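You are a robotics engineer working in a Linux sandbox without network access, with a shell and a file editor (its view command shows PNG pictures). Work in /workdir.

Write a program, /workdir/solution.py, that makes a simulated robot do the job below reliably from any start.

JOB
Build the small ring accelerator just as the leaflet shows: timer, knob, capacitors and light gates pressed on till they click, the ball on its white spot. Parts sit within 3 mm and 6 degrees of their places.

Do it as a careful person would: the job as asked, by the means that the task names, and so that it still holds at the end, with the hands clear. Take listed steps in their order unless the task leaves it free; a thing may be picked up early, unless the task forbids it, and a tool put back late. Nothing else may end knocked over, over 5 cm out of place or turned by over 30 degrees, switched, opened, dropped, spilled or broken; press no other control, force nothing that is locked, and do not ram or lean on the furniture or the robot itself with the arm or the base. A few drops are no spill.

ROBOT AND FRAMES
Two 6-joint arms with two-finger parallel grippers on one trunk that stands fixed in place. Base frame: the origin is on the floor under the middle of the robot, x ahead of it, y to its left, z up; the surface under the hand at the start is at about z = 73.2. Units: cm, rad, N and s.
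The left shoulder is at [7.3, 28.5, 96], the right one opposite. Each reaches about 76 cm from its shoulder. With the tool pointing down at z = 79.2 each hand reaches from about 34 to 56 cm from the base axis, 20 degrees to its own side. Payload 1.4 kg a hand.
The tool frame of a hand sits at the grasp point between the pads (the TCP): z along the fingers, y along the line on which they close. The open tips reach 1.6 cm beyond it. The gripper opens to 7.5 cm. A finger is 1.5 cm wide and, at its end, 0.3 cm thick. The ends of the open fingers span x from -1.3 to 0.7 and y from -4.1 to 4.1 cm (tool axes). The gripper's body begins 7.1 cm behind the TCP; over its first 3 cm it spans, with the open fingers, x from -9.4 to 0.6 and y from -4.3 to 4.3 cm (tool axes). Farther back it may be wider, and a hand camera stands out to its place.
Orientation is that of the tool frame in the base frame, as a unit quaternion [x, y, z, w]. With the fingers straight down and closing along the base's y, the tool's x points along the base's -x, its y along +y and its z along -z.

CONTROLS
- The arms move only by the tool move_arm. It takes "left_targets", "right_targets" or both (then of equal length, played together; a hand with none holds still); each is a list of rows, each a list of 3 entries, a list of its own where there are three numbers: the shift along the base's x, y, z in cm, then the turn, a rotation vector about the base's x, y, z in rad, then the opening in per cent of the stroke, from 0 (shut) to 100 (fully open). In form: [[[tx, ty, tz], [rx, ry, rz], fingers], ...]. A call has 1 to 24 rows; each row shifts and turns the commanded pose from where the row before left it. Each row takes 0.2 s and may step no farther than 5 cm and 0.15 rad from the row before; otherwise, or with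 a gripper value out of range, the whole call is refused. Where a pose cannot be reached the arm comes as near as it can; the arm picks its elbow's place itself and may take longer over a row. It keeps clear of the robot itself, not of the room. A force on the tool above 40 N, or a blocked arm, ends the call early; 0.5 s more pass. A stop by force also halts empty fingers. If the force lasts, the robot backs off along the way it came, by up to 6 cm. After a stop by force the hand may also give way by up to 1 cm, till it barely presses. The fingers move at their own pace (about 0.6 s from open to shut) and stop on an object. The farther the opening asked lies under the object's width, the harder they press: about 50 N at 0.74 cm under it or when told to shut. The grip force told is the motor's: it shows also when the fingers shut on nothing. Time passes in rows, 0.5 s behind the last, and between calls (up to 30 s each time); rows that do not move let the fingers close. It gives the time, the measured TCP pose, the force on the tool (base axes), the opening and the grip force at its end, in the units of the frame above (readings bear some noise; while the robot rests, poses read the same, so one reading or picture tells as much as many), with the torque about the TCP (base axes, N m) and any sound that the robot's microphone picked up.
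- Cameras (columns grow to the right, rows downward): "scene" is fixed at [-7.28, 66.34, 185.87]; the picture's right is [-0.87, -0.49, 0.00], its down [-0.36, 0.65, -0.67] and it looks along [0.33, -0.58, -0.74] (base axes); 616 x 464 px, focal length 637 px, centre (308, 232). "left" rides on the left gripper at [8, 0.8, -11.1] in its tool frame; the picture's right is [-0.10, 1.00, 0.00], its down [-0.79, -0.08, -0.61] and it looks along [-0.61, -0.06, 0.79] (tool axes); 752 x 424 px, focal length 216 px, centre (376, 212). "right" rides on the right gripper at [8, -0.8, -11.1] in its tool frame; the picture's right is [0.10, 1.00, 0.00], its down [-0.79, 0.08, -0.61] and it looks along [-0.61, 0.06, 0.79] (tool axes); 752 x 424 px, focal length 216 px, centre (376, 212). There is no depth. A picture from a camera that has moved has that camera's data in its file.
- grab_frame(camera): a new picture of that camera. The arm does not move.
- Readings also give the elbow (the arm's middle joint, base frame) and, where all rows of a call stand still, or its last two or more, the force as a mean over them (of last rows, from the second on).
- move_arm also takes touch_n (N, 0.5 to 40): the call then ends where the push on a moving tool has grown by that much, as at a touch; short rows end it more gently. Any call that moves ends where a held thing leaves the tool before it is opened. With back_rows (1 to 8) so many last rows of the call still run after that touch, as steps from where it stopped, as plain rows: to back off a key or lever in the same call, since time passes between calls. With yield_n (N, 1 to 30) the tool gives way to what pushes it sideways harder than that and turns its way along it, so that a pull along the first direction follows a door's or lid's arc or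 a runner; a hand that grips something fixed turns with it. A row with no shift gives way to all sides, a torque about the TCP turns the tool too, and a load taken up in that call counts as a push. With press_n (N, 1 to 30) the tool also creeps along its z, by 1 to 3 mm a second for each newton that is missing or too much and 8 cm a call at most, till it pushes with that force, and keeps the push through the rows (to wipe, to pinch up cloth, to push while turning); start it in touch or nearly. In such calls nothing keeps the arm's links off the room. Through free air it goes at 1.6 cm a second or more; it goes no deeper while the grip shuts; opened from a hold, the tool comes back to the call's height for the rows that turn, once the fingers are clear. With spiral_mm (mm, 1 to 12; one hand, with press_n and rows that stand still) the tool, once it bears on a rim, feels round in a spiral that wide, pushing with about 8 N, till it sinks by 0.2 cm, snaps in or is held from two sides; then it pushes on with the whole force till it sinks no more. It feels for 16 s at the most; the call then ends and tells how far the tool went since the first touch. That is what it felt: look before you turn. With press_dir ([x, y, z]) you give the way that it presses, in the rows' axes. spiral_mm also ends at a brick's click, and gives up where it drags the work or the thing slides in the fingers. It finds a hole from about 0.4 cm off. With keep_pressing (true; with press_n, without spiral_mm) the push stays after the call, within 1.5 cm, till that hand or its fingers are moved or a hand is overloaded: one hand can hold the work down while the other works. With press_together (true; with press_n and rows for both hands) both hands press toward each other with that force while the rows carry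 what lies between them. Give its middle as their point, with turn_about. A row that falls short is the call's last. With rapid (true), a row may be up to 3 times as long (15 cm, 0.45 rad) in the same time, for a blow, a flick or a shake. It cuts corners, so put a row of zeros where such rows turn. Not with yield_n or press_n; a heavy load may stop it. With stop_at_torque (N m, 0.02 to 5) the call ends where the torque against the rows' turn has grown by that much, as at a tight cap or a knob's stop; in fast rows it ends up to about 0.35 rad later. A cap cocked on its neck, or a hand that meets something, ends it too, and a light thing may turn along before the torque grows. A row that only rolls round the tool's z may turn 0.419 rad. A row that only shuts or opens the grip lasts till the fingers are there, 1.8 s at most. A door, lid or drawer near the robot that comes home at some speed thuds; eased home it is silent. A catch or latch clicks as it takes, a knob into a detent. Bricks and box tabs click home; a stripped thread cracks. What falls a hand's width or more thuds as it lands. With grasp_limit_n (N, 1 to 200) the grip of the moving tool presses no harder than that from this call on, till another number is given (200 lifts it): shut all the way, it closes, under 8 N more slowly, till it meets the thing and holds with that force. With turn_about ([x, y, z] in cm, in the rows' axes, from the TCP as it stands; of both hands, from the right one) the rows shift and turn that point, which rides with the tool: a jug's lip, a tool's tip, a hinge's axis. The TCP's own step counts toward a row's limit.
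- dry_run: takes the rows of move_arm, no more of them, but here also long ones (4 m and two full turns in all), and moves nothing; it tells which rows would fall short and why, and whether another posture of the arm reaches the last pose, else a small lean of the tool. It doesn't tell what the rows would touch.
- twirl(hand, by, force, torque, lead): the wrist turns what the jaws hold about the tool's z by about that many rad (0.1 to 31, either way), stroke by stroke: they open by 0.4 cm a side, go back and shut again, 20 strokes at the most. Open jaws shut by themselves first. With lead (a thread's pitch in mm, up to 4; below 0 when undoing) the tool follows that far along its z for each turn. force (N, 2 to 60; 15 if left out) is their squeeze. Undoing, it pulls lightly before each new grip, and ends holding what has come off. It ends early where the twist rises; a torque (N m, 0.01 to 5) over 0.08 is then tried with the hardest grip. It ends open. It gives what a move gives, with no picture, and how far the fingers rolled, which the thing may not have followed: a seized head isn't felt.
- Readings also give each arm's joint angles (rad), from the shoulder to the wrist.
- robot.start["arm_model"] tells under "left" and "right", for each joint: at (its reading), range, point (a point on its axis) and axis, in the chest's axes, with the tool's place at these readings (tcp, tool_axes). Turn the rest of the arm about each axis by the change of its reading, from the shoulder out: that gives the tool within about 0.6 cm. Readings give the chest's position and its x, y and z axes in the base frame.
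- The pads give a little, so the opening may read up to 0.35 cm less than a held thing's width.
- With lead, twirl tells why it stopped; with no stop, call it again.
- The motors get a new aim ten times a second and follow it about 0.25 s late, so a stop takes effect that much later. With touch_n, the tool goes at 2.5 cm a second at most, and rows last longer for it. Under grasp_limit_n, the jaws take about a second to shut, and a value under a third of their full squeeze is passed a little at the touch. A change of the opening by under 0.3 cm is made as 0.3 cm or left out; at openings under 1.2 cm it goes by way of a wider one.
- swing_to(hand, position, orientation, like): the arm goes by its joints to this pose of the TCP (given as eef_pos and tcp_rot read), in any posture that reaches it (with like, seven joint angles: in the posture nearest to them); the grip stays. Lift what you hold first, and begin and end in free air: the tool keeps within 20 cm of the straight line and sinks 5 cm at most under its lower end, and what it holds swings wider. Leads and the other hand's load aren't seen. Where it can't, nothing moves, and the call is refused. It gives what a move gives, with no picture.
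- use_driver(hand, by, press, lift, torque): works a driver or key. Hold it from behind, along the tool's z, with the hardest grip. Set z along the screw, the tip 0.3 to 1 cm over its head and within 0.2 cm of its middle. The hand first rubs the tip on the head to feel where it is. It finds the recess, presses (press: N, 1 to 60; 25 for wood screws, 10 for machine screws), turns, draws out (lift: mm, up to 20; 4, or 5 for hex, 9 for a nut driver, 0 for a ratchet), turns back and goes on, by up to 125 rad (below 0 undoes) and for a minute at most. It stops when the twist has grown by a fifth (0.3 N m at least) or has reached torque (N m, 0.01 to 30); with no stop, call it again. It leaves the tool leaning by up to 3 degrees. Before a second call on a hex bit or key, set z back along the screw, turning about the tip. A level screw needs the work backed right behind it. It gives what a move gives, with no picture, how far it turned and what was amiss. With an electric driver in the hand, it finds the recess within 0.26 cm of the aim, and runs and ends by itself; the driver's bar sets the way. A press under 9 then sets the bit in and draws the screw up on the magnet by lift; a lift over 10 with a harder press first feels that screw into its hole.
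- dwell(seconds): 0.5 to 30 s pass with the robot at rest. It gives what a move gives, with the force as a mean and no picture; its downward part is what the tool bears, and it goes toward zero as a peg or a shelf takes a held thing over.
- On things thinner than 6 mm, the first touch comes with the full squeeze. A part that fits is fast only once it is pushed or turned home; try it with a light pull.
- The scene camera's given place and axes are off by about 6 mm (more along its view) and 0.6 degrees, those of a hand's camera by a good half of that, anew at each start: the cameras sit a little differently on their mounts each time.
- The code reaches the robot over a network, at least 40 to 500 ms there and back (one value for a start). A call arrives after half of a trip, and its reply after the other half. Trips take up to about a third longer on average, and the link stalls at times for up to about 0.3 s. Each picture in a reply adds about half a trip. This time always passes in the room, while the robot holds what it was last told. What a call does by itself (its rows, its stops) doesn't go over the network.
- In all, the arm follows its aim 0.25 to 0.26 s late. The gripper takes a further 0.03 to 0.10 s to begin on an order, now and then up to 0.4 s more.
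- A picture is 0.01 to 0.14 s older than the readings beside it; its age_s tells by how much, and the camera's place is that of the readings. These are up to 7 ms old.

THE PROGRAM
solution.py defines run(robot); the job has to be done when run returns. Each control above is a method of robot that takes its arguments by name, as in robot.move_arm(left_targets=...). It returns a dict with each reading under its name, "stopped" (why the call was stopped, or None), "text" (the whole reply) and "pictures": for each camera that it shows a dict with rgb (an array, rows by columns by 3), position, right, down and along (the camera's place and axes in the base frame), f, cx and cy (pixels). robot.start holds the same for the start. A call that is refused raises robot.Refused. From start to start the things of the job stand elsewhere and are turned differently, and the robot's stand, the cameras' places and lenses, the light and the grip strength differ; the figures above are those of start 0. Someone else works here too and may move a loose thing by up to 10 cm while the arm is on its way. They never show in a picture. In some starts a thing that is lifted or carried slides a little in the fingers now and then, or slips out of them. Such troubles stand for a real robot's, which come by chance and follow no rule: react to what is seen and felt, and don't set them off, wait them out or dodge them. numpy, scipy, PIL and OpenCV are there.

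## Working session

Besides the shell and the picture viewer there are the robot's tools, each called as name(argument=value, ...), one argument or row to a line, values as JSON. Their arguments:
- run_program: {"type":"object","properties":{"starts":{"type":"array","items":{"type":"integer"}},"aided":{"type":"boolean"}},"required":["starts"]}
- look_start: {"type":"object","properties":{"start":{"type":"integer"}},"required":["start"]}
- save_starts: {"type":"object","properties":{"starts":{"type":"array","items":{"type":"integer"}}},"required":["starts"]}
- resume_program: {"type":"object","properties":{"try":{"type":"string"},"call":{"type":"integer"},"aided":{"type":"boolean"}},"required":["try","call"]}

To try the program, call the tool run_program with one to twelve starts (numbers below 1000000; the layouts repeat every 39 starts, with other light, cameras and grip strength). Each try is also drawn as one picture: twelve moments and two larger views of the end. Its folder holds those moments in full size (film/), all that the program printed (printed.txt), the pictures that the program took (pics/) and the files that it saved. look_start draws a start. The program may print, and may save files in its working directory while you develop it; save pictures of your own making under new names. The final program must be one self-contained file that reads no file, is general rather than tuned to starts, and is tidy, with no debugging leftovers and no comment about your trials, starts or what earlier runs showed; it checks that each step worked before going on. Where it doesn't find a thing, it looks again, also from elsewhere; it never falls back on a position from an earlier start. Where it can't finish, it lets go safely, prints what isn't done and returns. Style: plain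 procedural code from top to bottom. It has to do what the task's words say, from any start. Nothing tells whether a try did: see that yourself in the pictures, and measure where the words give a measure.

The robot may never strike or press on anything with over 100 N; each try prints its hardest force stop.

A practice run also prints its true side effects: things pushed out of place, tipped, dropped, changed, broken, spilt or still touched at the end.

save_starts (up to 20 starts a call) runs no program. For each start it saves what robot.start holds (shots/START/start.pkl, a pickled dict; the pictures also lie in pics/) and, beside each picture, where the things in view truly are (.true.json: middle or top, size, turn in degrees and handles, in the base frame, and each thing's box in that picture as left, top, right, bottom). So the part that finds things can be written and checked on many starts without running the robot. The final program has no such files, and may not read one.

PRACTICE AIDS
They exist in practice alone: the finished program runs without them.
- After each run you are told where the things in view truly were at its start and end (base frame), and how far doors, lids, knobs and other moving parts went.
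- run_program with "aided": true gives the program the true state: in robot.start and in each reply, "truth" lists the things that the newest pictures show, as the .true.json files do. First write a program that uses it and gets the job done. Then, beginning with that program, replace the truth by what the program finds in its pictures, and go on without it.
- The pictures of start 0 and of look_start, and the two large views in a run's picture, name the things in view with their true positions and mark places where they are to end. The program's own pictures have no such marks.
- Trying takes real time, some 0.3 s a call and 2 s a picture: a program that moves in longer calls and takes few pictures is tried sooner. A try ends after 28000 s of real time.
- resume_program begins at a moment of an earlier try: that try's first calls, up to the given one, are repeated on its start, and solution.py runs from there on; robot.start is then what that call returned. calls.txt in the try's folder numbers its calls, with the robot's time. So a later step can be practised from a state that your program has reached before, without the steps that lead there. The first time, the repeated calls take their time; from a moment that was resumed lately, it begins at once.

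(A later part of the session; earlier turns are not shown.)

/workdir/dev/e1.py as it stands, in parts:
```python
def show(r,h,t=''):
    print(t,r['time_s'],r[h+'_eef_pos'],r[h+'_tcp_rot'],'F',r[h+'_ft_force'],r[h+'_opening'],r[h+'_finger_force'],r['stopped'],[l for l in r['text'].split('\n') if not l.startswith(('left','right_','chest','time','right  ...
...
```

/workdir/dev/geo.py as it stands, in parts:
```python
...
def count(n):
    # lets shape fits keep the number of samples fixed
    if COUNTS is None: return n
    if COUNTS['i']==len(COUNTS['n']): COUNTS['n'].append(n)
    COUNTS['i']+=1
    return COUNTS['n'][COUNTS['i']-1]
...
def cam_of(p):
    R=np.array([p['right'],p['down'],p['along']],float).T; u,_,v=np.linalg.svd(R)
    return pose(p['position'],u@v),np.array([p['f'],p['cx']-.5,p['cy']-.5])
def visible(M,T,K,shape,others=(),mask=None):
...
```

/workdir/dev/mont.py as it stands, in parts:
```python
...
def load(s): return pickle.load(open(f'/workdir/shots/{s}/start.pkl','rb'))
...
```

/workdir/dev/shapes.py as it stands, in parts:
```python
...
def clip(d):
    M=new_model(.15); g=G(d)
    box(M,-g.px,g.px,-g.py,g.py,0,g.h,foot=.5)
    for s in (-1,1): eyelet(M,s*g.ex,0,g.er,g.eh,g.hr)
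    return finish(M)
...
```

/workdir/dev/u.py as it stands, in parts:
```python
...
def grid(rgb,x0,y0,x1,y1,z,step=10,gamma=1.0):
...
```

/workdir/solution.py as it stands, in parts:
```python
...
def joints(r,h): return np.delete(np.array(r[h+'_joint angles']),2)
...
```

```bash
mkdir -p /workdir/src && cd /workdir/src && cat > 1_core.py <<'EOF'
"""Builds the small ring accelerator from its kit.

The hand cameras find the board and the parts by their colours and edges. Pictures of the
board also calibrate each arm. A planner picks grasps, with stops on the mat where a part
has to be turned over or handed to the other arm. Lengths are in cm, angles in rad.
"""
import itertools
from types import SimpleNamespace as Record

import cv2
import numpy as np
from scipy.spatial import ConvexHull
from scipy.spatial.transform import Rotation

PI = np.pi
DEG = PI / 180
MAT_TOP = 73.2
MAT_THICKNESS = 0.2
BOARD_TOP = MAT_TOP + 1.0
STROKE = 7.5

world = Record()


class Trouble(Exception):
    """A step has not worked and has to be taken up afresh."""


# ---------------------------------------------------------------- poses (4 x 4 matrices)

def shift(x=0.0, y=0.0, z=0.0):
    x, y, z = np.broadcast_arrays(x, y, z)
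    T = np.tile(np.eye(4), x.shape + (1, 1))
    T[..., 0, 3], T[..., 1, 3], T[..., 2, 3] = x, y, z
    return T


def turn(axis, angle):
    i, j = {"x": (1, 2), "y": (2, 0), "z": (0, 1)}[axis]
    T = np.tile(np.eye(4), np.shape(angle) + (1, 1))
    T[..., i, i] = T[..., j, j] = np.cos(angle)
    T[..., j, i] = np.sin(angle)
    T[..., i, j] = -np.sin(angle)
    return T


def pose(position, axes):
    T = np.eye(4)
    u, _, v = np.linalg.svd(np.asarray(axes, float))
    T[:3, :3], T[:3, 3] = u @ v, position
    return T


def inverse(T):
    return np.linalg.inv(T)


def carry(T, points):
    """The points, moved by one pose or by each of several."""
    return np.asarray(points, float) @ np.swapaxes(T[..., :3, :3], -1, -2) + T[..., None, :3, 3]


def nudge(step):
    """The pose of a shift and a rotation vector."""
    T = shift(*step[:3])
    T[:3, :3] = cv2.Rodrigues(np.array(step[3:], float))[0]
    return T


def gap(A, B):
    """The shift and rotation vector that lead from A to B, in the axes of A."""
    T = inverse(A) @ B
    return np.r_[T[:3, 3], Rotation.from_matrix(T[:3, :3]).as_rotvec()]


def stride(A, B):
    """The shift and rotation vector that lead from A to B, in the outer axes."""
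    return (gap(A, B).reshape(2, 3) @ A[:3, :3].T).ravel()


def moved(T, step):
    """The pose after a shift and a turn about its own origin, in the outer axes."""
    return shift(*(T[:3, 3] + step[:3])) @ nudge(np.r_[0, 0, 0, step[3:]]) @ shift(*-T[:3, 3]) @ T


def adjoint(T):
    """Takes a small step from the inner axes of T to the outer ones."""
    R = T[:3, :3]
    return np.block([[R, np.cross(T[:3, 3], R.T).T], [np.zeros((3, 3)), R]])


def spread(length, angle):
    """The covariance of a small step; each argument is one deviation or three."""
    return np.diag(np.r_[np.broadcast_to(length, 3), np.broadcast_to(angle, 3)] ** 2)


def restated(covariance, T):
    return adjoint(T) @ covariance @ adjoint(T).T


def norm(v):
    return np.linalg.norm(v, axis=-1)


def unit(v):
    return v / np.maximum(norm(v), 1e-9)[..., None]


# ---------------------------------------------------------------- the arms' kinematics

JOINT_RANGE = np.array([[-2.58, 3.01], [-1.53, 2.05], [0.5, 3.05],
                        [-1.535, 1.535], [0.035, 3.10], [-2.059, 2.059]])
UPPER_ARM, FOREARM, WRIST_LINK, WRIST_TO_TCP = 26.4, (-6.0, 0, 24.5), 7.4, (4.4, 0, 16.63)
CALIBRATION_SPREAD = np.r_[[1.8 * DEG] * 6, [0.6] * 3, 0.3 * DEG, 0.3 * DEG, 0.1 * DEG, [0.4] * 3, [0.4 * DEG] * 3]


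def link_frames(arm, q):
    """The frames of elbow, wrist pitch, wrist yaw and tool on the arm's own base."""
    q = np.moveaxis(q, -1, 0)
    elbow = turn("z", arm.side * q[0]) @ shift(x=2) @ turn("y", q[1]) @ shift(z=UPPER_ARM)
    pitch = elbow @ turn("y", q[2]) @ shift(*FOREARM)
    yaw = pitch @ turn("y", q[3]) @ shift(z=WRIST_LINK)
    tool = yaw @ turn("x", arm.side * (q[4] - PI / 2)) @ turn("z", arm.side * q[5]) @ shift(*WRIST_TO_TCP)
    return elbow, pitch, yaw, tool


def solve_joints(arm, T):
    """The joint angles for tool poses on the arm's own base; NaN beyond its reach."""
    R = T[..., :3, :3]
    x, y, z = np.moveaxis(T[..., :3, 3] - R @ WRIST_TO_TCP, -1, 0)
    heading = np.arctan2(y, x)
    c, s = np.cos(heading), np.sin(heading)
    pitch = np.arctan2(c * R[..., 0, 2] + s * R[..., 1, 2], R[..., 2, 2]) % (2 * PI)
    across = [c * R[..., 1, k] - s * R[..., 0, k] for k in range(3)]
    out = np.hypot(x, y) - 2 - WRIST_LINK * np.sin(pitch)
    up = z - WRIST_LINK * np.cos(pitch)
    fore = norm(FOREARM)
    cosine = (out ** 2 + up ** 2 - UPPER_ARM ** 2 - fore ** 2) / (2 * UPPER_ARM * fore)
    bend = np.arccos(np.where(abs(cosine) <= 1, cosine, np.nan))
    shoulder = np.arctan2(out, up) - np.arctan2(fore * np.sin(bend), UPPER_ARM + fore * np.cos(bend))
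    elbow = bend - np.arctan2(FOREARM[0], FOREARM[2])
    return np.stack([arm.side * heading, shoulder, elbow, pitch - shoulder - elbow,
                     PI / 2 - arm.side * np.arcsin(np.clip(across[2], -1, 1)),
                     arm.side * np.arctan2(across[0], across[1])], -1)


def calibration(arm, state=None):
    """The arm's joint offsets, true base and true camera mount."""
    x = (world.state if state is None else state)[arm.slot]
    return x[:6], arm.base @ nudge(x[6:12]), arm.mount @ nudge(x[12:])


def tool_at(arm, q, state=None):
    """Where the tool truly is at these joint readings."""
    offsets, base, _ = calibration(arm, state)
    return base @ link_frames(arm, q + offsets)[3]


def camera_at(arm, q, state=None):
    return tool_at(arm, q, state) @ calibration(arm, state)[2]


def joints_for(arm, T):
    """The joint readings at which the tool truly has these poses."""
    offsets, base, _ = calibration(arm)
    return solve_joints(arm, inverse(base) @ T) - offsets


def slack(q):
    """How far the joints stay from their limits; below zero where they cannot be had."""
    return np.nan_to_num(np.minimum(q - JOINT_RANGE[:, 0], JOINT_RANGE[:, 1] - q).min(-1), nan=-1.0)


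def board_pose(state=None):
    x, y, yaw = (world.state if state is None else state)[-3:]
    return shift(x, y, BOARD_TOP) @ turn("z", yaw)
EOF
cat > 2_shapes.py <<'EOF'


# ---------------------------------------------------------------- shapes
# A shape is a set of edge samples, for fitting it to pictures, and of convex solids, for
# hidden edges, silhouettes and clearances. Patches are solids of another colour.

def sketch(step=0.2):
    return Record(samples=[], solids=[], patches=[], step=step)


def add_edge(s, a, b, weight=1.0, drawn=0, radius=0.0):
    """A straight edge, a drawn line or, with a radius, one flank of a cylinder."""
    a, b = np.array(a, float), np.array(b, float)
    n = max(1, round(norm(b - a) / s.step))
    for t in (np.arange(n) + 0.5) / n:
        s.samples.append(np.r_[a + (b - a) * t, unit(b - a), radius, drawn, weight])


def add_path(s, points, weight=1.0, closed=True):
    for a, b in zip(points, points[1:] + points[:1] if closed else points[1:]):
        add_edge(s, a, b, weight)


def add_arc(s, T, radius, start=0.0, end=2 * PI, weight=1.0, drawn=0):
    n = max(8, int((end - start) * radius / s.step))
    for at in T @ turn("z", start + (end - start) * (np.arange(n) + 0.5) / n) @ shift(x=radius):
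        s.samples.append(np.r_[at[:3, 3], at[:3, 1], 0, drawn, weight])


def rectangle(x0, x1, y0, y1, z):
    return [(x0, y0, z), (x1, y0, z), (x1, y1, z), (x0, y1, z)]


def block(x0, x1, y0, y1, z0, z1):
    return np.array(rectangle(x0, x1, y0, y1, z0) + rectangle(x0, x1, y0, y1, z1), float)


def cylinder(T, radius, height):
    ring = (turn("z", np.arange(12) * PI / 6) @ shift(x=radius))[:, :3, 3]
    return carry(T, np.r_[ring, ring + [0, 0, height]])


def add_box(s, *limits, foot=1.0, solid=True):
    corners = block(*limits)
    add_path(s, list(corners[:4]), foot)
    add_path(s, list(corners[4:]))
    for a, b in zip(corners[:4], corners[4:]):
        add_edge(s, a, b)
    if solid:
        s.solids.append(corners)


def add_drum(s, T, radius, height, top=1.0, foot=1.0, own_colour=True):
    add_arc(s, T, radius, weight=foot)
    add_arc(s, T @ shift(z=height), radius, weight=top)
    for side in (-1, 1):
        add_edge(s, *carry(T, [(0, 0, 0), (0, 0, height)]), radius=side * radius)
    s.solids.append(cylinder(T, radius, height))
    if not own_colour:
        s.patches.append((s.solids[-1], None))


def add_eyelet(s, x, y, radius, height):
    add_drum(s, shift(x, y), radius, height, foot=0.5)
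    for z in (0, height):
        add_arc(s, shift(x, y, z), 0.325)


def finished(s):
    rows = np.array([row for row in s.samples if row[8] > 0]).reshape(-1, 9)
    planes = [np.unique(ConvexHull(solid).equations.round(5), axis=0) for solid in s.solids]
    return Record(points=rows[:, :3], tangents=rows[:, 3:6], traits=rows[:, 6:] * [1, 1, s.step],
                  solids=s.solids, planes=planes, patches=s.patches)


def joined(members):
    """One shape from several, each with its pose."""
    return Record(points=np.concatenate([carry(T, s.points) for s, T in members]),
                  tangents=np.concatenate([s.tangents @ T[:3, :3].T for s, T in members]),
                  traits=np.concatenate([s.traits for s, _ in members]),
                  solids=[carry(T, solid) for s, T in members for solid in s.solids],
                  planes=[planes @ inverse(T) for s, T in members for planes in s.planes], patches=[])


BOARD_HALF = (17.6, 12.8)
PINS = [(a * x, b * y) for x, y in ((3.8, 10.7), (6.2, 10.7), (15.7, 1.2)) for a in (-1, 1) for b in (-1, 1)]
PIN_HEIGHT, SOCKET_HEIGHT, TRACK_HEIGHT, EYELET_HEIGHT, TIMER_HEIGHT, SHAFT_X = 1.9, 0.6, 2.57, 0.57, 2.35, 1.94


def board_shape(outline_only=False):
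    s = sketch(0.3)
    x, y = BOARD_HALF
    add_box(s, -x, x, -y, y, MAT_TOP - BOARD_TOP, 0, foot=0)
    if outline_only:
        return finished(s)
    for side in (-1, 1):
        for radius in (6.32, 9.72):
            add_edge(s, (-5, side * radius, 0), (5, side * radius, 0), drawn=1)
            add_arc(s, shift(x=5 * side) @ turn("z", -side * PI / 2), radius, 0, PI, drawn=1)
        add_path(s, rectangle(-2.18, 2.18, side * 10.83, side * 12.2, 0))
    for pin in PINS:
        add_drum(s, shift(*pin), 0.3, PIN_HEIGHT - 0.3, top=0, foot=0)
        s.solids[-1] = cylinder(shift(*pin), 0.3, PIN_HEIGHT)
    for x, half in ((0, 3.56), (-7.6, 1.46), (7.6, 1.46)):
        x0, x1, y = x - half, x + half, 2.36
        add_box(s, x0, x1, -y, y, 0, SOCKET_HEIGHT, solid=False)
        add_box(s, x0 + 0.3, x1 - 0.3, 0.3 - y, y - 0.3, 0, SOCKET_HEIGHT, solid=False)
        for wall in ((x0, x0 + 0.3, -y, y), (x1 - 0.3, x1, -y, y), (x0, x1, -y, 0.3 - y), (x0, x1, y - 0.3, y)):
            s.solids.append(block(*wall, 0, SOCKET_HEIGHT))
    return finished(s)


PROFILE = [(-1.6, 0), (-1.6, TRACK_HEIGHT), (-0.78, TRACK_HEIGHT), (-0.44, 1.92),
           (0.44, 1.92), (0.78, TRACK_HEIGHT), (1.6, TRACK_HEIGHT), (1.6, 0)]
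PROFILE_WEIGHTS = (0.5, 1, 1, 0.5, 0.5, 1, 1, 0.5)


def track_solids(a, b):
    """The two walls and the floor of the track between two of its cross-sections."""
    return [np.array([end[i] for end in (a, b) for i in piece]) for piece in ((0, 1, 2, 3), (4, 5, 6, 7), (0, 3, 4, 7))]


def coil_shape():
    s = sketch()
    axis = shift(z=2.6) @ turn("y", PI / 2)
    for side in (-1, 1):
        inner, outer = ([(side * x, y, z) for y, z in PROFILE] for x in (1.8, 4.95))
        add_path(s, outer)
        for a, b, weight in zip(inner, outer, PROFILE_WEIGHTS):
            add_edge(s, a, b, weight)
        s.solids += track_solids(inner, outer) + [block(side * 3.8 - 0.55, side * 3.8 + 0.55, -2.3, -1.6, 0, EYELET_HEIGHT)]
        add_drum(s, axis @ shift(z=side * 1.5), 2.3, side * 0.3)
        add_eyelet(s, side * 3.8, -2.7, 0.88, EYELET_HEIGHT)
        add_drum(s, shift(-3.5, side * 1.21, TRACK_HEIGHT), 0.17, 0.55, top=0, foot=0, own_colour=False)
    add_drum(s, axis @ shift(z=-1.5), 2.0, 3.0, top=0, foot=0, own_colour=False)
    return finished(s)


def curve_shape():
    """A quarter circle of track, with its origin in its own middle."""
    s = sketch()
    angles = np.linspace(0.0075, PI / 2 - 0.0075, 13)
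    for (y, z), weight in zip(PROFILE, PROFILE_WEIGHTS):
        add_arc(s, shift(z=z), 8 + y, angles[0], angles[-1], weight)
    sections = [list(carry(T, [(8 + y, 0, z) for y, z in PROFILE])) for T in turn("z", angles)]
    for a, b in zip(sections, sections[1:]):
        s.solids += track_solids(a, b)
    for end, order in ((0, [0, 1, 2]), (-1, [1, 0, 2])):
        add_path(s, sections[end])
        add_eyelet(s, *np.array([10.7, 1.2])[order[:2]], 0.88, EYELET_HEIGHT)
        s.solids.append(block(9.4, 10.3, 0.65, 1.75, 0, EYELET_HEIGHT)[:, order])
    return joined([(finished(s), inverse(CURVE_MIDDLE))])


CURVE_MIDDLE = turn("z", PI / 4) @ shift(x=8)


def clip_shape():
    s = sketch(0.15)
    add_box(s, -0.6, 0.6, -0.72, 0.72, 0, 3.28, foot=0.5)
    for side in (-1, 1):
        add_eyelet(s, side * 1.2, 0, 0.82, 0.72)
    return finished(s)


def gate_shape():
    s = sketch(0.15)
    add_box(s, -0.65, 0.65, -1.7, 1.7, 1.36, 2.78)
    add_arc(s, shift(z=2.81), 0.28, weight=0.5)
    for side in (-1, 1):
        add_box(s, -0.62, 0.62, side * 0.82, side * 1.69, 0.91, 1.36)
        add_drum(s, shift(y=side * 1.21), 0.41, 0.91, top=0)
    return finished(s)


def capacitor_shape():
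    s = sketch()
    add_box(s, -1.1, 1.1, -2, 2, 0, 3.4)
    s.patches += [(np.array(rectangle(-0.7, 0.7, -1.6, 1.6, 3.4)), None)]
    return finished(s)


def timer_shape():
    s = sketch()
    add_box(s, -3.2, 3.2, -2, 2, 0, TIMER_HEIGHT, foot=0.7)
    display = rectangle(-2.8, 0.6, -0.4, 1.2, TIMER_HEIGHT)
    add_path(s, display)
    s.patches += [(np.array(rectangle(-2.8, 0.6, -1.7, -0.6, TIMER_HEIGHT)), None), (np.array(display), (0, 0, 1))]
    add_drum(s, shift(SHAFT_X, 0, TIMER_HEIGHT), 0.6, 0.23, foot=0, own_colour=False)
    add_drum(s, shift(SHAFT_X, 0, TIMER_HEIGHT + 0.23), 0.27, 1.2, top=0, foot=0, own_colour=False)
    return finished(s)


def knob_shape():
    s = sketch(0.12)
    add_drum(s, shift(), 0.97, 1.7, foot=0.7)
    s.patches.append((cylinder(shift(), 0.3, 0), (0, 0, -1)))
    return finished(s)


BALL_RADIUS = 0.7


def ball_shape():
    """Its samples lie in its middle; each stands for the outline in one direction."""
    s = sketch(0.12)
    directions = [(turn("z", 2.4 * k) @ turn("y", np.arccos(1 - (k + 0.5) / 30)))[:3, 2] for k in range(60)]
    s.samples = [np.r_[0, 0, 0, d, BALL_RADIUS, 2, 0.6] for d in directions]
    s.solids.append(BALL_RADIUS * np.array(directions))
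    return finished(s)


def disc_shape():
    s = sketch()
    add_drum(s, shift(), 2.2, 0.6, foot=0.5)
    return finished(s)


FINGER_TIP = 1.55
FINGER_SECTIONS = np.array([(FINGER_TIP, -0.73, 0.3), (-1.1, -2.55, 0.76), (-4.9, -5.2, 2.35), (-6.2, -9.4, 2.55)])


def finger_shape(side):
    """One finger in the tool's frame with the gripper shut; sections are z, far x and thickness."""
    s = sketch(0.15)
    flank = [(0.6, side * y, z) for z, _, y in FINGER_SECTIONS]
    add_path(s, flank, closed=False)
    add_path(s, [(0.6, side * 0.33, -5.35), (0.6, -side * 0.06, FINGER_TIP), flank[0]], closed=False)
    add_path(s, [(0.6, -side * 0.06, FINGER_TIP), (-0.73, 0, FINGER_TIP), (-4.71, 0, -4.3)], closed=False)
    sections = [rectangle(x, 0.6, side * 0.02, side * y, z) for z, x, y in FINGER_SECTIONS]
    for section in sections[1:]:
        section[1] = (0.6, side * 0.3, section[1][2])
    s.solids = [np.array(a + b) for a, b in zip(sections, sections[1:])]
    return finished(s)


def palm_shape():
    s = sketch()
    s.solids = [block(-9.4, 0.6, -4.7, 4.7, -10.1, -6.0), cylinder(shift(-4.4, 0, -22), 3.4, 12)]
    return finished(s)


FINGERS = {side: finger_shape(side) for side in (-1, 1)}
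PALM = palm_shape()
BARE_BOARD = board_shape()


def gripper_shape(opening):
    return joined([(PALM, shift())] + [(FINGERS[side], shift(y=side * opening / 2)) for side in (-1, 1)])
EOF
cat > 3_fit.py <<'EOF'


# ---------------------------------------------------------------- fitting shapes to pictures
# A search is a list of (reach, tolerance) in pixels, from coarse to fine.

NARROW = ((4, 1.5), (3, 1), (3, 0.7))
MEDIUM = ((8, 4), (5, 2)) + NARROW[1:]
WIDE = ((20, 8), (12, 5)) + MEDIUM


def project(view, points):
    """The pixels of points in the camera's frame."""
    return points[..., :2] / np.maximum(points[..., 2:], 1e-3) * view.focal + view.centre


def inside(view, pixels, border=0):
    return ((pixels >= border) & (pixels <= view.size - 1 - border)).all(-1)


def hidden(shape, eye, points, margin):
    """Which of the points the shape, grown by the margin, hides from the eye."""
    rays = points - eye
    lengths, directions = norm(rays), unit(rays)
    result = np.zeros(len(points), bool)
    for solid, planes in zip(shape.solids, shape.planes):
        middle = solid.mean(0) - eye
        radius = norm(solid - eye - middle).max() + 2 * max(margin, 0)
        along = directions @ middle
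        k = np.flatnonzero((middle @ middle - along ** 2 < radius ** 2) & (along - radius < lengths) & ~result)
        if len(k):
            rate = rays[k] @ planes[:, :3].T
            cut = (margin - planes[:, 3] - planes[:, :3] @ eye) / np.where(abs(rate) < 1e-9, 1e-9, rate)
            entering = rate <= -1e-9
            result[k] = np.where(entering, cut, 0).max(1).clip(0) < np.where(entering, 1, cut).min(1).clip(None, 1)
    return result


def outline(shape, eye):
    """The samples and their tangents, with those of round faces moved to the outline."""
    sight = eye - shape.points
    tangents = shape.tangents.copy()
    ball = shape.traits[:, 1] == 2
    tangents[ball] = unit(np.cross(tangents[ball], sight[ball]))
    sight -= tangents * (sight * tangents).sum(1, keepdims=True)
    radius = shape.traits[:, :1]
    sine = (abs(radius) / np.maximum(norm(sight), 1e-6)[:, None]).clip(0, 1)
    sight = unit(sight)
    return shape.points + abs(radius) * sine * sight + radius * np.sqrt(1 - sine ** 2) * np.cross(tangents, sight), tangents


def visible_edges(view, shape, T, screens=()):
    """The samples in sight when the shape has pose T in the camera's frame; screens may hide them."""
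    eye = inverse(T)[:3, 3]
    points, tangents = outline(shape, eye)
    seen = carry(T, points)
    k = np.flatnonzero((seen[:, 2] > 2) & inside(view, project(view, seen), 5))
    for screen, at in screens:
        back = inverse(at)
        k = k[~hidden(screen, back[:3, 3], carry(back, seen[k]), 0.12)]
    k = k[~hidden(shape, eye, points[k], -0.025)]
    pixels = project(view, seen[k])
    along = 100 * (project(view, seen[k] + 0.01 * tangents[k] @ T[:3, :3].T) - pixels)
    weights = np.minimum(norm(along) * shape.traits[k, 2] / 3, 1)
    return Record(points=points[k], pixels=pixels, normals=unit(along[:, ::-1] * [-1, 1]),
                  weights=weights, drawn=shape.traits[k, 1] == 1)


def edge_candidates(image, edges, reach):
    """The offsets and strengths of the four best edges across each sample."""
    steps = np.arange(-reach - 2, reach + 2.01, 0.5)
    profile = 0
    for aside in (-1, 0, 1):
        centres = edges.pixels + aside * edges.normals[:, ::-1] * [1, -1]
        at = (centres[:, None] + steps[:, None] * edges.normals[:, None]).astype(np.float32)
        profile = profile + cv2.remap(image, at, None, cv2.INTER_CUBIC, borderMode=cv2.BORDER_REPLICATE) / 3
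    slope = norm(profile[:, 5:-3] + profile[:, 6:-2] - profile[:, 3:-5] - profile[:, 2:-6]) / 3
    light = profile.sum(2)
    before, here, after = light[:, :-8], light[:, 4:-4], light[:, 8:]
    dip = 0.3 * ((np.minimum(before, after) - here).clip(0) + (before + after - 2 * here).clip(0))
    response = np.where(edges.drawn[:, None], dip, slope)
    a, b, c = response[:, :-2], response[:, 1:-1], response[:, 2:]
    offsets = steps[5:-5] + 0.25 * (a - c) / np.minimum(a - 2 * b + c, -1e-6)
    level = (light[:, 3:-7] + light[:, 7:-3]) / 6
    strengths = np.where((b > a) & (b >= c), b, 0) / (2.2 * level + 0.03)
    best = np.argsort(-strengths, axis=1)[:, :4]
    return np.take_along_axis(offsets, best, 1), np.take_along_axis(strengths, best, 1)


def fit_edges(view, shape, T, doubt, screens=(), search=MEDIUM, start=None, image=None):
    """Fits a shape whose pose in the camera's frame is T with covariance doubt.

    Gives the fitted pose, the share of the edges that were found, and what they tell of the pose.
    """
    prior = np.linalg.inv(doubt)
    fit = Record(pose=T if start is None else start, score=0.0, information=np.zeros((6, 6)), support=0.0)
    for reach, tolerance in search:
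        edges = visible_edges(view, shape, fit.pose, screens)
        if len(edges.points) < 8:
            return Record(pose=T, score=0.0, information=np.zeros((6, 6)), support=0.0)
        offsets, strengths = edge_candidates(view.light if image is None else image, edges, reach)
        merit = np.sqrt(np.minimum(strengths / 0.15, 1).clip(0)) * (strengths > 0.012)
        rows = np.arange(len(offsets))
        for _ in range(5):
            seen = carry(fit.pose, edges.points)
            misses = offsets - ((project(view, seen) - edges.pixels) * edges.normals).sum(1)[:, None]
            match = merit * np.exp(-0.5 * np.minimum((misses / tolerance) ** 2, 50))
            best = match.argmax(1)
            weights = edges.weights * match[rows, best]
            depth = seen[:, 2:]
            pull = np.c_[edges.normals, -(edges.normals * seen[:, :2]).sum(1, keepdims=True) / depth]
            pull = (pull * view.focal / depth) @ fit.pose[:3, :3]
            jacobian = np.c_[pull, np.cross(edges.points, pull)]
            weighted = jacobian.T * weights / max(tolerance, 1) ** 2
            fit.information = weighted @ jacobian
            step = np.linalg.solve(fit.information + prior, weighted @ misses[rows, best] - prior @ gap(T, fit.pose))
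            fit.pose = fit.pose @ nudge(step)
        fit.support = weights.sum()
        fit.score = fit.support / edges.weights.sum()
    return fit


def convex_mask(view, solids, T, mask, value=1, corner=(0, 0)):
    """Paints solids, with pose T in the camera's frame, into a mask that begins at a corner of the picture."""
    for solid in solids:
        seen = carry(T, solid)
        if seen[:, 2].max() > 1:
            seen[:, 2] = seen[:, 2].clip(1)
            hull = cv2.convexHull(np.round((project(view, seen) - corner) * 16).astype(np.int32))
            cv2.fillConvexPoly(mask, hull, value, cv2.LINE_8, 4)
    return mask


def grown(mask, radius):
    return cv2.dilate(mask, cv2.getStructuringElement(cv2.MORPH_ELLIPSE, (2 * radius + 1,) * 2))


def camera_of(picture):
    return pose(picture["position"], np.transpose([picture["right"], picture["down"], picture["along"]]))


def make_view(arm, picture):
    """A hand camera's picture in linear light, with its calibrated pose."""
    rgb = np.asarray(picture["rgb"])[:, :, :3]
    q = solve_joints(arm, inverse(arm.base) @ camera_of(picture) @ inverse(arm.stated_mount))
    return Record(arm=arm, q=q, pose=camera_at(arm, q), opening=arm.opening, labels=None,
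                  light=cv2.GaussianBlur((rgb.astype(np.float32) / 255) ** 2.2, (0, 0), 0.5),
                  focal=picture["f"], centre=np.array([picture["cx"], picture["cy"]]) - 0.5,
                  size=np.array(rgb.shape[1::-1]))


def gripper_screen(view):
    return gripper_shape(view.opening), inverse(calibration(view.arm)[2])


def gripper_mask(view):
    shape, T = gripper_screen(view)
    return grown(convex_mask(view, shape.solids, T, np.zeros(view.size[::-1], np.uint8)), 3) > 0


CELL = 0.5
GROUND_X, GROUND_Y = np.meshgrid(np.arange(5, 90, CELL), np.arange(-105, 80, CELL))


def ground_map(view, image, z):
    """The image as it lies on the level plane at z, and where that plane is in good sight."""
    seen = carry(inverse(view.pose), np.dstack([GROUND_X, GROUND_Y, np.full(GROUND_X.shape, z)]))
    at = project(view, seen).clip(-9, 9999).astype(np.float32)
    shown = cv2.remap((~gripper_mask(view)).astype(np.uint8), at, None, cv2.INTER_NEAREST) > 0
    steep = norm(seen) < 2.8 * (view.pose[2, 3] - z)
    return cv2.remap(image, at, None, cv2.INTER_NEAREST), shown & steep & (seen[..., 2] > 1)


# ---------------------------------------------------------------- calibration on the board
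# One Kalman filter holds both arms' errors and the board's place on the mat.

def find_camera_mount(arm, view):
    """Places the camera relative to the fingers that it shows."""
    shape, T = gripper_screen(view)
    doubt = spread(0.5, 0.45 * DEG)
    fit = fit_edges(view, shape, T, restated(doubt, inverse(T)), search=WIDE)
    if fit.score > 0.5:
        arm.mount = inverse(fit.pose)
        information = adjoint(arm.mount).T @ fit.information @ adjoint(arm.mount) / 4
        mount = arm.slot[12:]
        world.doubt[np.ix_(mount, mount)] = np.linalg.inv(np.linalg.inv(doubt) + information) + spread(0.02, 0.05 * DEG)


def board_forecast(view, state):
    """The board's pose in the camera's frame, and how it depends on the filter's state."""
    def seen(x):
        return inverse(camera_at(view.arm, view.q, x)) @ board_pose(x)

    T = seen(state)
    jacobian = np.zeros((6, len(state)))
    for k in np.r_[view.arm.slot, -3:0]:
        other = state.copy()
        other[k] += 1e-4
        jacobian[:, k] = gap(T, seen(other)) / 1e-4
    return T, jacobian


def arm_noise(T):
    """What the calibration cannot explain, for a thing with pose T in the camera's frame."""
    return restated(spread(0.06, 0.13 * DEG), inverse(T))


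def learn_from_board(view, fit):
    """Updates the filter with a fit of the board, unless the two disagree."""
    noise = np.linalg.inv(fit.information + np.eye(6) * 1e-3) + arm_noise(fit.pose)
    state = world.state
    for _ in range(3):
        T, jacobian = board_forecast(view, state)
        surprise = gap(T, fit.pose) + jacobian @ (state - world.state)
        weight = np.linalg.inv(jacobian @ world.doubt @ jacobian.T + noise)
        gain = world.doubt @ jacobian.T @ weight
        state = world.state + gain @ surprise
    note("learn", view.arm.name, round(fit.score, 2), round(fit.support), "chi", round(surprise @ weight @ surprise, 1), state[-3:])
    if surprise @ weight @ surprise > 60:
        return False
    world.state = state
    world.doubt = world.doubt - gain @ jacobian @ world.doubt
    world.doubt = (world.doubt + world.doubt.T) / 2 + np.diag(np.r_[CALIBRATION_SPREAD, CALIBRATION_SPREAD, 0, 0, 0] * 0.004) ** 2
    view.pose = camera_at(view.arm, view.q)
    return True


def unsettle_board(length, angle):
    """Allows for the board having been pushed."""
    world.doubt[-3:, -3:] += np.diag([length, length, angle]) ** 2


def track_board(view, screens=()):
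    """Fits the board, with what is built on it, near its known place; None if it is not there."""
    T, jacobian = board_forecast(view, world.state)
    doubt = jacobian @ world.doubt @ jacobian.T + arm_noise(T)
    screens = [gripper_screen(view), *screens]
    for widen, search in ((2, MEDIUM), (30, WIDE)):
        rough = fit_edges(view, world.built, T, widen * doubt, screens, search)
        fit = fit_edges(view, world.built, rough.pose, spread(0.5, 2 * DEG), screens, NARROW[1:])
        show("board", view, world.built, fit, screens)
        if fit.score > 0.42 and fit.support > 40 and learn_from_board(view, fit):
            return fit
    return None


def search_board(view):
    """Looks for the board anywhere in the view: a wooden rectangle with mat around it."""
    red, green, blue = np.moveaxis(cv2.GaussianBlur(view.light, (0, 0), 1) + 0.004, 2, 0)
    warmth = np.log(red / green).clip(-0.5, 0.5)
    ground, shown = ground_map(view, warmth, BOARD_TOP)
    x, y = np.meshgrid(*[np.arange(-52, 53) * CELL] * 2)
    best = (0, None)
    for yaw in np.arange(0, PI, 3 * DEG):
        beyond = np.maximum(abs(x * np.cos(yaw) + y * np.sin(yaw)) - BOARD_HALF[0], abs(y * np.cos(yaw) - x * np.sin(yaw)) - BOARD_HALF[1])
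        template = (beyond < 0) / (beyond < 0).sum() - ((beyond > 0) & (beyond < 3)) / ((beyond > 0) & (beyond < 3)).sum()
        scores = cv2.filter2D(ground * shown, -1, template, borderType=cv2.BORDER_CONSTANT)
        at = np.unravel_index(scores.argmax(), scores.shape)
        if scores[at] > best[0]:
            best = scores[at], shift(GROUND_X[at], GROUND_Y[at], BOARD_TOP) @ turn("z", yaw)
    note("board search", best[0])
    if best[0] < 0.35:
        return None
    T, screens = inverse(view.pose) @ best[1], [gripper_screen(view)]
    doubt = spread(2.0, 4 * DEG)
    rough = fit_edges(view, board_shape(True), T, doubt, screens, WIDE[:3], image=np.dstack([warmth + 1] * 3))
    fits = [fit_edges(view, world.built, rough.pose @ turn("z", yaw), doubt, screens, search)
            for yaw in (0, PI) for search in (WIDE[1:], MEDIUM)]
    fit = max(fits, key=lambda f: f.score)
    marks = project(view, carry(fit.pose, [(0, 11.5, 0), (0, -11.5, 0)]))
    if fit.score < 0.42 or not inside(view, marks).all():
        return None
    blue_mark, orange_mark = (np.log(blue / red)[v, u] for u, v in marks.round().astype(int))
    if blue_mark < orange_mark:
        fit = fit_edges(view, world.built, fit.pose @ turn("z", PI), doubt, screens, NARROW)
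    show("search", view, world.built, fit, screens)
    if abs(blue_mark - orange_mark) < 1.5:
        return None
    T = view.pose @ fit.pose
    world.state[-3:] = T[0, 3], T[1, 3], np.arctan2(T[1, 0], T[0, 0])
    unsettle_board(10, 0.3)
    return fit if learn_from_board(view, fit) else None
EOF
```

```text
(no output)
```

```bash
cd /workdir/src && cat > 5_move.py <<'EOF'


# ---------------------------------------------------------------- clearance
# A relief is a height map of all that the arms must keep above.

GRAIN = 0.2
RELIEF_CORNER, RELIEF_SIZE = np.array([-10.0, -115.0]), (550, 1050)
RELIEF_X, RELIEF_Y = np.meshgrid(*[c + GRAIN * (np.arange(n) + 0.5) for c, n in zip(RELIEF_CORNER, RELIEF_SIZE)], indexing="ij")
DOWN = turn("y", PI)


def fixed_relief():
    """The table, the robot's own shelf, and the room kept free for leaflet and spools behind the mat."""
    x, y = RELIEF_X, RELIEF_Y
    if world.mat is None:
        heights = np.where(x > 52, np.minimum(80 + 2.1 * (x - 52), 103), 80)
    else:
        front, back, right, left = world.mat
        heights = np.where((x > front) & (x < back) & (y > right) & (y < left), MAT_TOP, MAT_TOP - MAT_THICKNESS)
        heights = np.where(x > back + 7, MAT_TOP + 9, heights)
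        leaflet = (x > back + 0.6) & (abs(y - world.leaflet) < 23)
        heights = np.where(leaflet, np.maximum(heights, np.minimum(MAT_TOP + 1 + 2.2 * (x - back - 0.6), 103)), heights)
    return np.where((x < 16.3) & (abs(y) < 52), 91, heights).astype(np.float32)


def raise_relief(heights, shape, T):
    back = inverse(T)
    for solid, planes in zip(shape.solids, shape.planes):
        cells = (carry(T, solid)[:, :2] - RELIEF_CORNER) / GRAIN
        area = tuple(slice(max(int(a), 0), max(int(b) + 1, 0)) for a, b in zip(cells.min(0), cells.max(0)))
        a, b, c, d = (planes @ back).T
        level = (0.03 - d - RELIEF_X[area][..., None] * a - RELIEF_Y[area][..., None] * b) / np.where(abs(c) < 1e-6, 1e-6, c)
        top, bottom = np.where(c > -1e-6, level, 1e9).min(-1), np.where(c > -1e-6, -1e9, level).max(-1)
        heights[area] = np.where(top >= bottom, np.maximum(heights[area], top - 0.03), heights[area])


def relief(without=None):
    """The relief with the board and all parts that lie about, but for one."""
    heights = world.fixed.copy()
    if world.board_known:
        raise_relief(heights, world.built, board_pose())
    for part in world.parts:
        if part is not without and part.pose is not None:
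            raise_relief(heights, part.kind.shape, part.pose)
    return heights


def widened(heights, margin):
    cells = round(margin / GRAIN)
    return grown(heights, cells) if cells < 5 else cv2.dilate(heights, np.ones((2 * cells - 1,) * 2))


def headroom(heights, points):
    """How far the lowest of each set of points stays above the relief."""
    cells = np.nan_to_num((points[..., :2] - RELIEF_CORNER) / GRAIN).astype(int)
    ground = heights[cells[..., 0].clip(0, RELIEF_SIZE[0] - 1), cells[..., 1].clip(0, RELIEF_SIZE[1] - 1)]
    return (points[..., 2] - ground).min(-1)


def ring_of(corners, spacing):
    """Points along a closed polygon."""
    corners = np.array(corners, float)
    return np.concatenate([np.linspace(a, b, int(norm(b - a) / spacing) + 1, endpoint=False)
                           for a, b in zip(corners, np.roll(corners, -1, 0))])


def finger_cloud():
    rings = []
    for z in (FINGER_TIP, 1.2, 0.8, 0.3, -0.3, -1.1, -2, -3, -4, -4.9, -6.2):
        far, thickness = (np.interp(-z, -FINGER_SECTIONS[:, 0], FINGER_SECTIONS[:, k]) for k in (1, 2))
        rings.append(ring_of([(0.6, 0, z), (0.6, thickness, z), (far, min(thickness, 0.3 + thickness / 2), z), (far, 0, z)],
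                             0.45 + 0.2 * (FINGER_TIP - z)))
    return np.concatenate(rings)


FINGER_CLOUD = finger_cloud()
SPOKES = unit(np.array([v for v in itertools.product((-1, 0, 1), repeat=3) if any(v)], float))
PALM_CLOUD = np.concatenate([ring_of(rectangle(-9.8, 1, -5, 5, z), 2) for z in (-6, -10.4)] + [cylinder(shift(-4.4, 0, -16), 3.8, 3)])


def hand_cloud(arm, opening):
    """Points on the fingers, the palm, the camera and its stalk, in the tool's frame."""
    finger = FINGER_CLOUD + [0, opening / 2, 0]
    lens = arm.mount[:3, 3] - 0.5 * arm.mount[:3, 2]
    return np.concatenate([finger, finger * [1, -1, 1], PALM_CLOUD, lens + 2 * SPOKES, np.linspace(lens, (0, 0, -13), 5)])


def arm_cloud(arm, q):
    """Points round the wrist and the forearm."""
    offsets, base, _ = calibration(arm)
    elbow, pitch, yaw, _ = ((base @ frame)[..., :3, 3] for frame in link_frames(arm, q + offsets))
    middles = np.stack([yaw, pitch, 0.6 * pitch + 0.4 * elbow], -2)
    return (middles[..., None, :] + 5 * SPOKES[SPOKES[:, 2] <= 0]).reshape(*q.shape[:-1], -1, 3)


def travel_room(arm, q, heights):
    """The headroom of the hand, its load and the wrist at these joint readings."""
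    cloud = hand_cloud(arm, arm.opening)[::2]
    if arm.load is not None:
        cloud = np.r_[cloud, carry(arm.in_hand, arm.load.kind.shape.points[::4])]
    return np.minimum(headroom(heights, carry(tool_at(arm, q), cloud)), headroom(heights, arm_cloud(arm, q)))


# ---------------------------------------------------------------- moving

def read_arms(reply):
    world.reply = reply
    for arm in world.arms:
        arm.q = np.delete(reply[arm.name + "_joint angles"], 2)
        arm.opening = max(reply[arm.name + "_opening"], 0.0)
        arm.force = np.array(reply[arm.name + "_ft_force"])


def tool_now(arm):
    return tool_at(arm, arm.q)


def stated_tool(arm, q):
    return arm.base @ link_frames(arm, q)[3]


def send(arm, steps, **options):
    """Plays steps of shift and turn; tells whether something stopped them."""
    rows = [[step[:3].tolist(), step[3:].tolist(), 100 * arm.grip / STROKE] for step in steps]
    for first in range(0, len(rows), 24):
        read_arms(world.robot.move_arm(**{arm.name + "_targets": rows[first:first + 24]}, **options))
        if "click" in world.reply["text"]:
            world.clicked = True
        if world.reply["stopped"]:
            return True
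    return False


def steps_through(arm, path, length=4.5):
    """The steps along a path of joint readings, each short enough for one row."""
    steps = []
    for a, b in zip(path, path[1:]):
        for n in itertools.count(1):
            poses = stated_tool(arm, np.linspace(a, b, n + 1))
            leg = np.array([stride(A, B) for A, B in zip(poses, poses[1:])])
            if norm(leg[:, :3]).max() < length and norm(leg[:, 3:]).max() < 0.145:
                break
        steps += list(leg)
    return steps


def line_to(arm, q, T):
    """The joint readings along the straight line from q to a pose."""
    start = tool_at(arm, q)
    way = stride(start, T)
    n = int(norm(way[:3]) / 4.2) + 1
    return [q, *joints_for(arm, np.array([moved(start, way * k / n) for k in range(1, n + 1)]))]


def glide(arm, T, **options):
    """A straight move; tells whether something stopped it."""
    path = line_to(arm, arm.q, T)
    if np.isnan(path).any():
        raise Trouble("a pose lies out of reach")
    return send(arm, steps_through(arm, path), **options)


def set_grip(arm, opening, **options):
    arm.grip = float(np.clip(opening, 0, STROKE))
    send(arm, [np.zeros(6)], **options)


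def route(arm, goal):
    """The lowest free way to a pose: straight up, over by the joints, and straight down."""
    heights = widened(relief(), 1.4)
    start, rises = tool_now(arm), (0, 1.5, 3, 5, 8, 12, 18, 25)

    def free_above(T):
        q = joints_for(arm, shift(z=rises) @ T)
        usable = np.logical_and.accumulate(slack(q) > [-0.1] + [0.01] * 7) & (travel_room(arm, np.nan_to_num(q), heights) > 0.9)
        return [(rise, joints) for rise, joints, fits in zip(rises, q, usable) if fits] or [(0, q[0])]

    pairs = sorted(itertools.product(free_above(start), free_above(goal)), key=lambda pair: pair[0][0] + pair[1][0])
    for tucked in (False, True):
        for (first, a), (last, b) in pairs:
            over = [a, np.r_[a[0], TUCKED], np.r_[b[0], TUCKED], b] if tucked else [a, b]
            samples = np.concatenate([np.linspace(p, r, 3 + int(25 * abs(r - p).max()))[1:-1] for p, r in zip(over, over[1:])])
            if travel_room(arm, samples, heights).min() > 0.8:
                up = line_to(arm, arm.q, shift(z=first) @ start) if first else []
                return [leg for leg in (up, over, line_to(arm, b, goal) if last else []) if leg]
    raise Trouble("no free way leads there")


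TUCKED = np.array([0.0, 1.55, 1.25, PI / 2, 0.0])


def travel(arm, goal):
    """Takes the tool to a pose through free air, after parking the other arm."""
    if slack(joints_for(arm, goal)) < 0:
        raise Trouble("a pose lies out of reach")
    for other in world.arms:
        if other is not arm and not other.parked:
            park(other)
    drive(arm, goal)


def drive(arm, goal):
    arm.parked = False
    steps = []
    for leg in route(arm, goal):
        steps += steps_through(arm, leg) + [np.zeros(6)]
    if send(arm, steps) or norm(stride(tool_now(arm), goal)[:3]) > 2.5:
        raise Trouble("the arm has not arrived: " + str(world.reply["stopped"]))


def park(arm):
    drive(arm, tool_at(arm, np.r_[-0.9, TUCKED]))
    arm.parked = True


# ---------------------------------------------------------------- looking

def snap(arm):
    return make_view(arm, world.robot.grab_frame(camera=arm.name)["pictures"][arm.name])


def viewpoints(arm, target, distance, direction=(0, 0, -1)):
    """Free tool poses that show the target beside the gripper, each with how poorly it does so."""
    yaw, pitch, aside, away = (grid.ravel() for grid in np.meshgrid(
        np.arange(-180, 180, 15) * DEG, np.arange(10, 125, 12) * DEG, (-0.45, 0, 0.45), distance * np.array([1, 1.25, 1.6, 2])))
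    mount = calibration(arm)[2]
    tools = turn("z", yaw) @ turn("y", -pitch) @ DOWN
    rays = unit(np.einsum("nij,nj->ni", (tools @ mount)[:, :3, :3], np.c_[aside, np.full(len(yaw), -0.35), np.ones(len(yaw))]))
    tools[:, :3, 3] = target - away[:, None] * rays - (tools @ mount)[:, :3, 3]
    q = joints_for(arm, tools)
    k = np.flatnonzero((slack(q) > 0.12) & (rays[:, 2] < -0.35))
    k = k[travel_room(arm, q[k], widened(relief(), 1.4)) > 2] if len(k) else k
    costs = away[k] / distance + 2.5 * (1 - rays[k] @ unit(np.array(direction, float))) + 0.3 * abs(aside[k])
    return tools[k], q[k], costs


def look_at(target, distance, direction=(0, 0, -1), arms=None):
    """A view of the target by whichever hand gives the best one."""
    choices = []
    for arm in arms or world.arms:
        tools, q, costs = viewpoints(arm, target, distance, direction)
        costs = costs + 0.1 * norm(q - arm.q)
        choices += [(costs[k], arm, tools[k]) for k in np.argsort(costs)[:1]]
    if not choices:
        raise Trouble("no camera can be brought there")
    _, arm, T = min(choices, key=lambda choice: choice[0])
    travel(arm, T)
    return snap(arm)


def find_board(arms):
    """Looks over the table from above till the board is found."""
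    for y, x in itertools.product((-15, 5, -35, 25), (38, 32)):
        arm = min(arms, key=lambda a: abs(a.base[1, 3] - y))
        view = look_at(np.array([x, y, BOARD_TOP]), 30 if x == 38 else 36, arms=[arm])
        if search_board(view):
            world.board_known = True
            return view
    raise Trouble("the board is not to be found")


def calibrate(arm, count):
    """Shows the board to one hand camera in postures that differ as much as they can."""
    tools, q, costs = viewpoints(arm, board_pose()[:3, 3], 24)
    good = costs < costs.min() + 0.75
    tools, q, views = tools[good], q[good], []
    used = [q[costs[good].argmin()]]
    for _ in range(count - 1):
        used.append(q[norm((q[:, None] - np.array(used)) * [2, 2, 2, 1, 1, 0.7]).min(1).argmax()])
    for goal in [tool_at(arm, joints) for joints in used[:1] + sorted(used[1:], key=lambda joints: joints[5])]:
        travel(arm, goal)
        view = snap(arm)
        if views and track_board(view) or search_board(view):
            views.append(view)
    return views


def set_up(robot):
    world.__dict__.clear()
    world.robot, world.parts, world.built, world.arms = robot, [], BARE_BOARD, []
    world.mat, world.board_known, world.clicked = None, False, False
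    world.fixed = fixed_relief()
    world.state = np.zeros(39)
    world.doubt = np.diag(np.r_[CALIBRATION_SPREAD, CALIBRATION_SPREAD, 1, 1, 1] ** 2)
    for k, (name, side) in enumerate((("left", -1), ("right", 1))):
        world.arms.append(Record(name=name, side=side, slot=np.arange(18) + 18 * k, base=shift(6, -30 * side, 96),
                                 grip=STROKE, load=None, parked=False))
    read_arms(robot.start)
    for arm in world.arms:
        picture = robot.start["pictures"][arm.name]
        arm.mount = arm.stated_mount = inverse(stated_tool(arm, arm.q)) @ camera_of(picture)
        find_camera_mount(arm, make_view(arm, picture))
EOF
cat > ../dev/hooks.py <<'EOF'


# ---- development hooks
import pickle, os, time, sys, traceback
np.set_printoptions(precision=2, suppress=True, linewidth=200)
LOG = []
T0 = time.time()
SHOW = Record(n=0, on=True, pic=0, call=0)
def note(*a):
    print(f"[{time.time()-T0:.0f}s c{SHOW.call} p{SHOW.pic}]", *[round(float(v), 2) if isinstance(v, (float, np.floating)) else v for v in a], flush=True)
def overlay(view, items, screens=(), z=None, size=520):
    rgb = (view.light.clip(0, 1) ** (1 / 2.2) * 255).astype(np.uint8)
    uvs = [visible_edges(view, s, T, screens).pixels for s, T in items]
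    a = np.concatenate(uvs + [np.zeros((0, 2))])
    if not len(a): a = np.array([[0, 0], view.size])
    crop = np.r_[np.maximum(a.min(0) - 22, 0), np.minimum(a.max(0) + 22, view.size)].astype(int)
    z = z or min(6, size / max(crop[2:] - crop[:2]) if max(crop[2:] - crop[:2]) < 300 else 1.6)
    im = cv2.resize(rgb[crop[1]:crop[3], crop[0]:crop[2]], None, fx=z, fy=z, interpolation=cv2.INTER_CUBIC)
    for uv, col in zip(uvs, [(0, 255, 255), (255, 0, 255), (255, 255, 0)] * 9):
        for u, v in (uv - crop[:2] + .5) * z - .5: cv2.circle(im, (int(round(u * 16)), int(round(v * 16))), 12, col, -1, cv2.LINE_AA, 4)
    return im[::-1, ::-1].copy()
def show(tag, view, shape, fit, screens=()):
    if not SHOW.on or fit is None: return
    os.makedirs('show', exist_ok=True); SHOW.n += 1
    im = overlay(view, [(shape, fit.pose)], screens)
    cv2.putText(im, f"p{SHOW.pic} {tag} {fit.score:.2f}", (4, 16), 0, .5, (255, 255, 255), 1)
    cv2.imwrite(f'show/{SHOW.pic:03d}_{SHOW.n:04d}_{tag}.jpg', im[:, :, ::-1])
class Logged:
    def __init__(s, r):
        s.r = r; s.start = r.start; s.Refused = r.Refused; s.keep('start', {}, r.start)
    def keep(s, name, kw, r):
        d = {k: r[k] for k in r.keys() if k != 'pictures'}; d['call'] = name; d['args'] = kw
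        if r.get('pictures'):
            d['pictures'] = {c: {k: (cv2.imencode('.png', np.asarray(p[k]))[1] if k == 'rgb' else p[k]) for k in p.keys()} for c, p in r['pictures'].items()}
        if hasattr(world, 'state'): d['state'] = world.state.copy()
        with open('log.pkl', 'ab') as f: pickle.dump(d, f)
        if 'truth' in d: SHOW.truth = d['truth']
    def __getattr__(s, name):
        def call(**kw):
            SHOW.call += 1; SHOW.pic += name == 'grab_frame'
            r = getattr(s.r, name)(**kw); s.keep(name, kw, r)
            odd = [l for l in r['text'].split('\n') if l and not l.startswith(('left_', 'right_', 'chest', 'time', 'right joints', 'left joints')) and 'as much as was asked' not in l]
            if odd and name != 'grab_frame': note('TEXT', odd)
            return r
        return call
_run = run
def run(robot):
    try: _run(Logged(robot))
    except Exception: traceback.print_exc(file=sys.stdout)
    note('END', 'cpu', time.process_time())
EOF
cat > ../dev/t_survey.py <<'EOF'


def run(robot):
    set_up(robot)
    left, right = world.arms
    for arm in world.arms: note(arm.name, gap(arm.stated_mount, arm.mount))
    find_board([right])
    for arm in (right, left):
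        calibrate(arm, 7)
        note(arm.name, world.state[arm.slot][:6] / DEG, world.state[arm.slot][6:9], world.state[arm.slot][9:12] / DEG, world.state[arm.slot][12:15], world.state[arm.slot][15:] / DEG)
    x, y = world.state[-3:-1]
    for arm, spots in ((left, ((-8, 25), (8, 25), (8, 42), (-8, 42))), (right, ((-8, -25), (8, -25), (8, -42), (-8, -42)))):
        for dx, dy in spots:
            view = look_at(np.array([x + dx, y + dy, MAT_TOP]), 24, arms=[arm])
            track_board(view)
    for arm in world.arms: park(arm)
    robot.grab_frame(camera="scene")
    pickle.dump((world.state, world.doubt, [(a.stated_mount, a.mount) for a in world.arms]), open('cal.pkl', 'wb'))
EOF
cat > ../mk.sh <<'EOF'
#!/bin/bash
# mk.sh [extra files]: development build
cd /workdir; cat src/*.py "$@" dev/hooks.py > solution.py; python -m py_compile solution.py && wc -l solution.py
EOF
chmod +x ../mk.sh; cd ..; ./mk.sh dev/t_survey.py; cat > dev/fake.py <<'EOF'
# a kinematic stand-in, to catch errors before a real try
import sys, pickle, os, numpy as np
sys.path.insert(0,'/workdir'); os.makedirs('/tmp/fk',exist_ok=True); os.chdir('/tmp/fk')
import solution as S
st=pickle.load(open('/workdir/shots/4/start.pkl','rb'))
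class R:
    start=st; Refused=RuntimeError
    def __init__(s): s.r={k:v for k,v in st.items() if k!='pictures'}
    def move_arm(s,**kw):
        for a in S.world.arms:
            T=S.stated_tool(a,a.q)
            for t,w,g in kw.get(a.name+'_targets',[]):
                assert np.linalg.norm(t)<=5 and np.linalg.norm(w)<=.15
                T=S.moved(T,np.r_[t,w])
            s.r[a.name+'_joint angles']=np.insert(S.solve_joints(a,S.inverse(a.base)@T),2,0)
        print({k:len(v) for k,v in kw.items()})
        return dict(s.r)
    def grab_frame(s,camera): return dict(text='',pictures={camera:st['pictures'][camera]})
S.run(R())
EOF
time python dev/fake.py
```

```text
1066 solution.py
[0s c0 p0] left [ 0.05  0.19  0.46  0.01  0.   -0.  ]
[0s c0 p0] right [-0.36  0.18 -0.56  0.    0.01  0.  ]
{'left_targets': 8}
{'right_targets': 11}
[0s c3 p1] board search 0.67
[1s c3 p1] learn right 0.75 365 chi 0.8 [ 41.65 -24.42  -1.65]
{'right_targets': 22}
[1s c5 p2] board search 0.66
[1s c5 p2] learn right 0.75 365 chi 0.0 [ 41.65 -24.42  -1.65]
{'right_targets': 24}
{'right_targets': 1}
[1s c8 p3] learn right 0.75 364 chi 0.0 [ 41.65 -24.42  -1.65]
{'right_targets': 11}
[1s c10 p4] learn right 0.75 364 chi 0.0 [ 41.65 -24.42  -1.65]
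{'right_targets': 7}
[1s c12 p5] learn right 0.75 364 chi 0.0 [ 41.65 -24.42  -1.65]
{'right_targets': 7}
[2s c14 p6] learn right 0.75 364 chi 0.0 [ 41.65 -24.42  -1.65]
{'right_targets': 5}
[2s c16 p7] learn right 0.75 364 chi 0.0 [ 41.65 -24.42  -1.65]
{'right_targets': 6}
[2s c18 p8] learn right 0.75 364 chi 0.0 [ 41.65 -24.42  -1.65]
[2s c18 p8] right [-0.03  0.46  0.48  0.94 -0.95  0.  ] [ 0.   -0.01  0.12] [ 0.03 -0.01 -0.  ] [-0.01 -0.   -0.  ] [-0.    0.02  0.01]
{'right_targets': 15}
{'left_targets': 24}
{'left_targets': 5}
[2s c22 p9] board search 0.35
{'left_targets': 5}
[2s c24 p10] board search 0.35
{'left_targets': 5}
[3s c26 p11] board search 0.35
{'left_targets': 7}
[3s c28 p12] board search 0.35
{'left_targets': 7}
[3s c30 p13] board search 0.35
{'left_targets': 6}
[4s c32 p14] board search 0.35
{'left_targets': 3}
[4s c34 p15] board search 0.35
[4s c34 p15] left [0. 0. 0. 0. 0. 0.] [0. 0. 0.] [0. 0. 0.] [0. 0. 0.] [0. 0. 0.]
{'left_targets': 7}
[4s c36 p16] learn left 0.5 108 chi 7.5 [ 42.18 -23.56  -1.67]
{'left_targets': 5}
[4s c38 p17] learn left 0.49 107 chi 0.5 [ 42.23 -23.5   -1.67]
{'left_targets': 5}
[5s c40 p18] learn left 0.5 108 chi 0.2 [ 42.25 -23.47  -1.67]
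{'left_targets': 5}
[5s c42 p19] learn left 0.49 108 chi 0.2 [ 42.26 -23.46  -1.67]
{'left_targets': 12}
{'right_targets': 7}
[5s c45 p20] learn right 0.75 365 chi 0.0 [ 42.26 -23.46  -1.67]
{'right_targets': 5}
[5s c47 p21] learn right 0.75 364 chi 0.0 [ 42.26 -23.46  -1.67]
{'right_targets': 5}
[5s c49 p22] learn right 0.75 364 chi 0.0 [ 42.26 -23.47  -1.67]
{'right_targets': 5}
[5s c51 p23] learn right 0.75 364 chi 0.0 [ 42.26 -23.47  -1.67]
{'left_targets': 2}
{'right_targets': 8}
[5s c54 p24] END cpu 5.78
real	0m5.728s
user	0m5.744s
sys	0m0.105s
```

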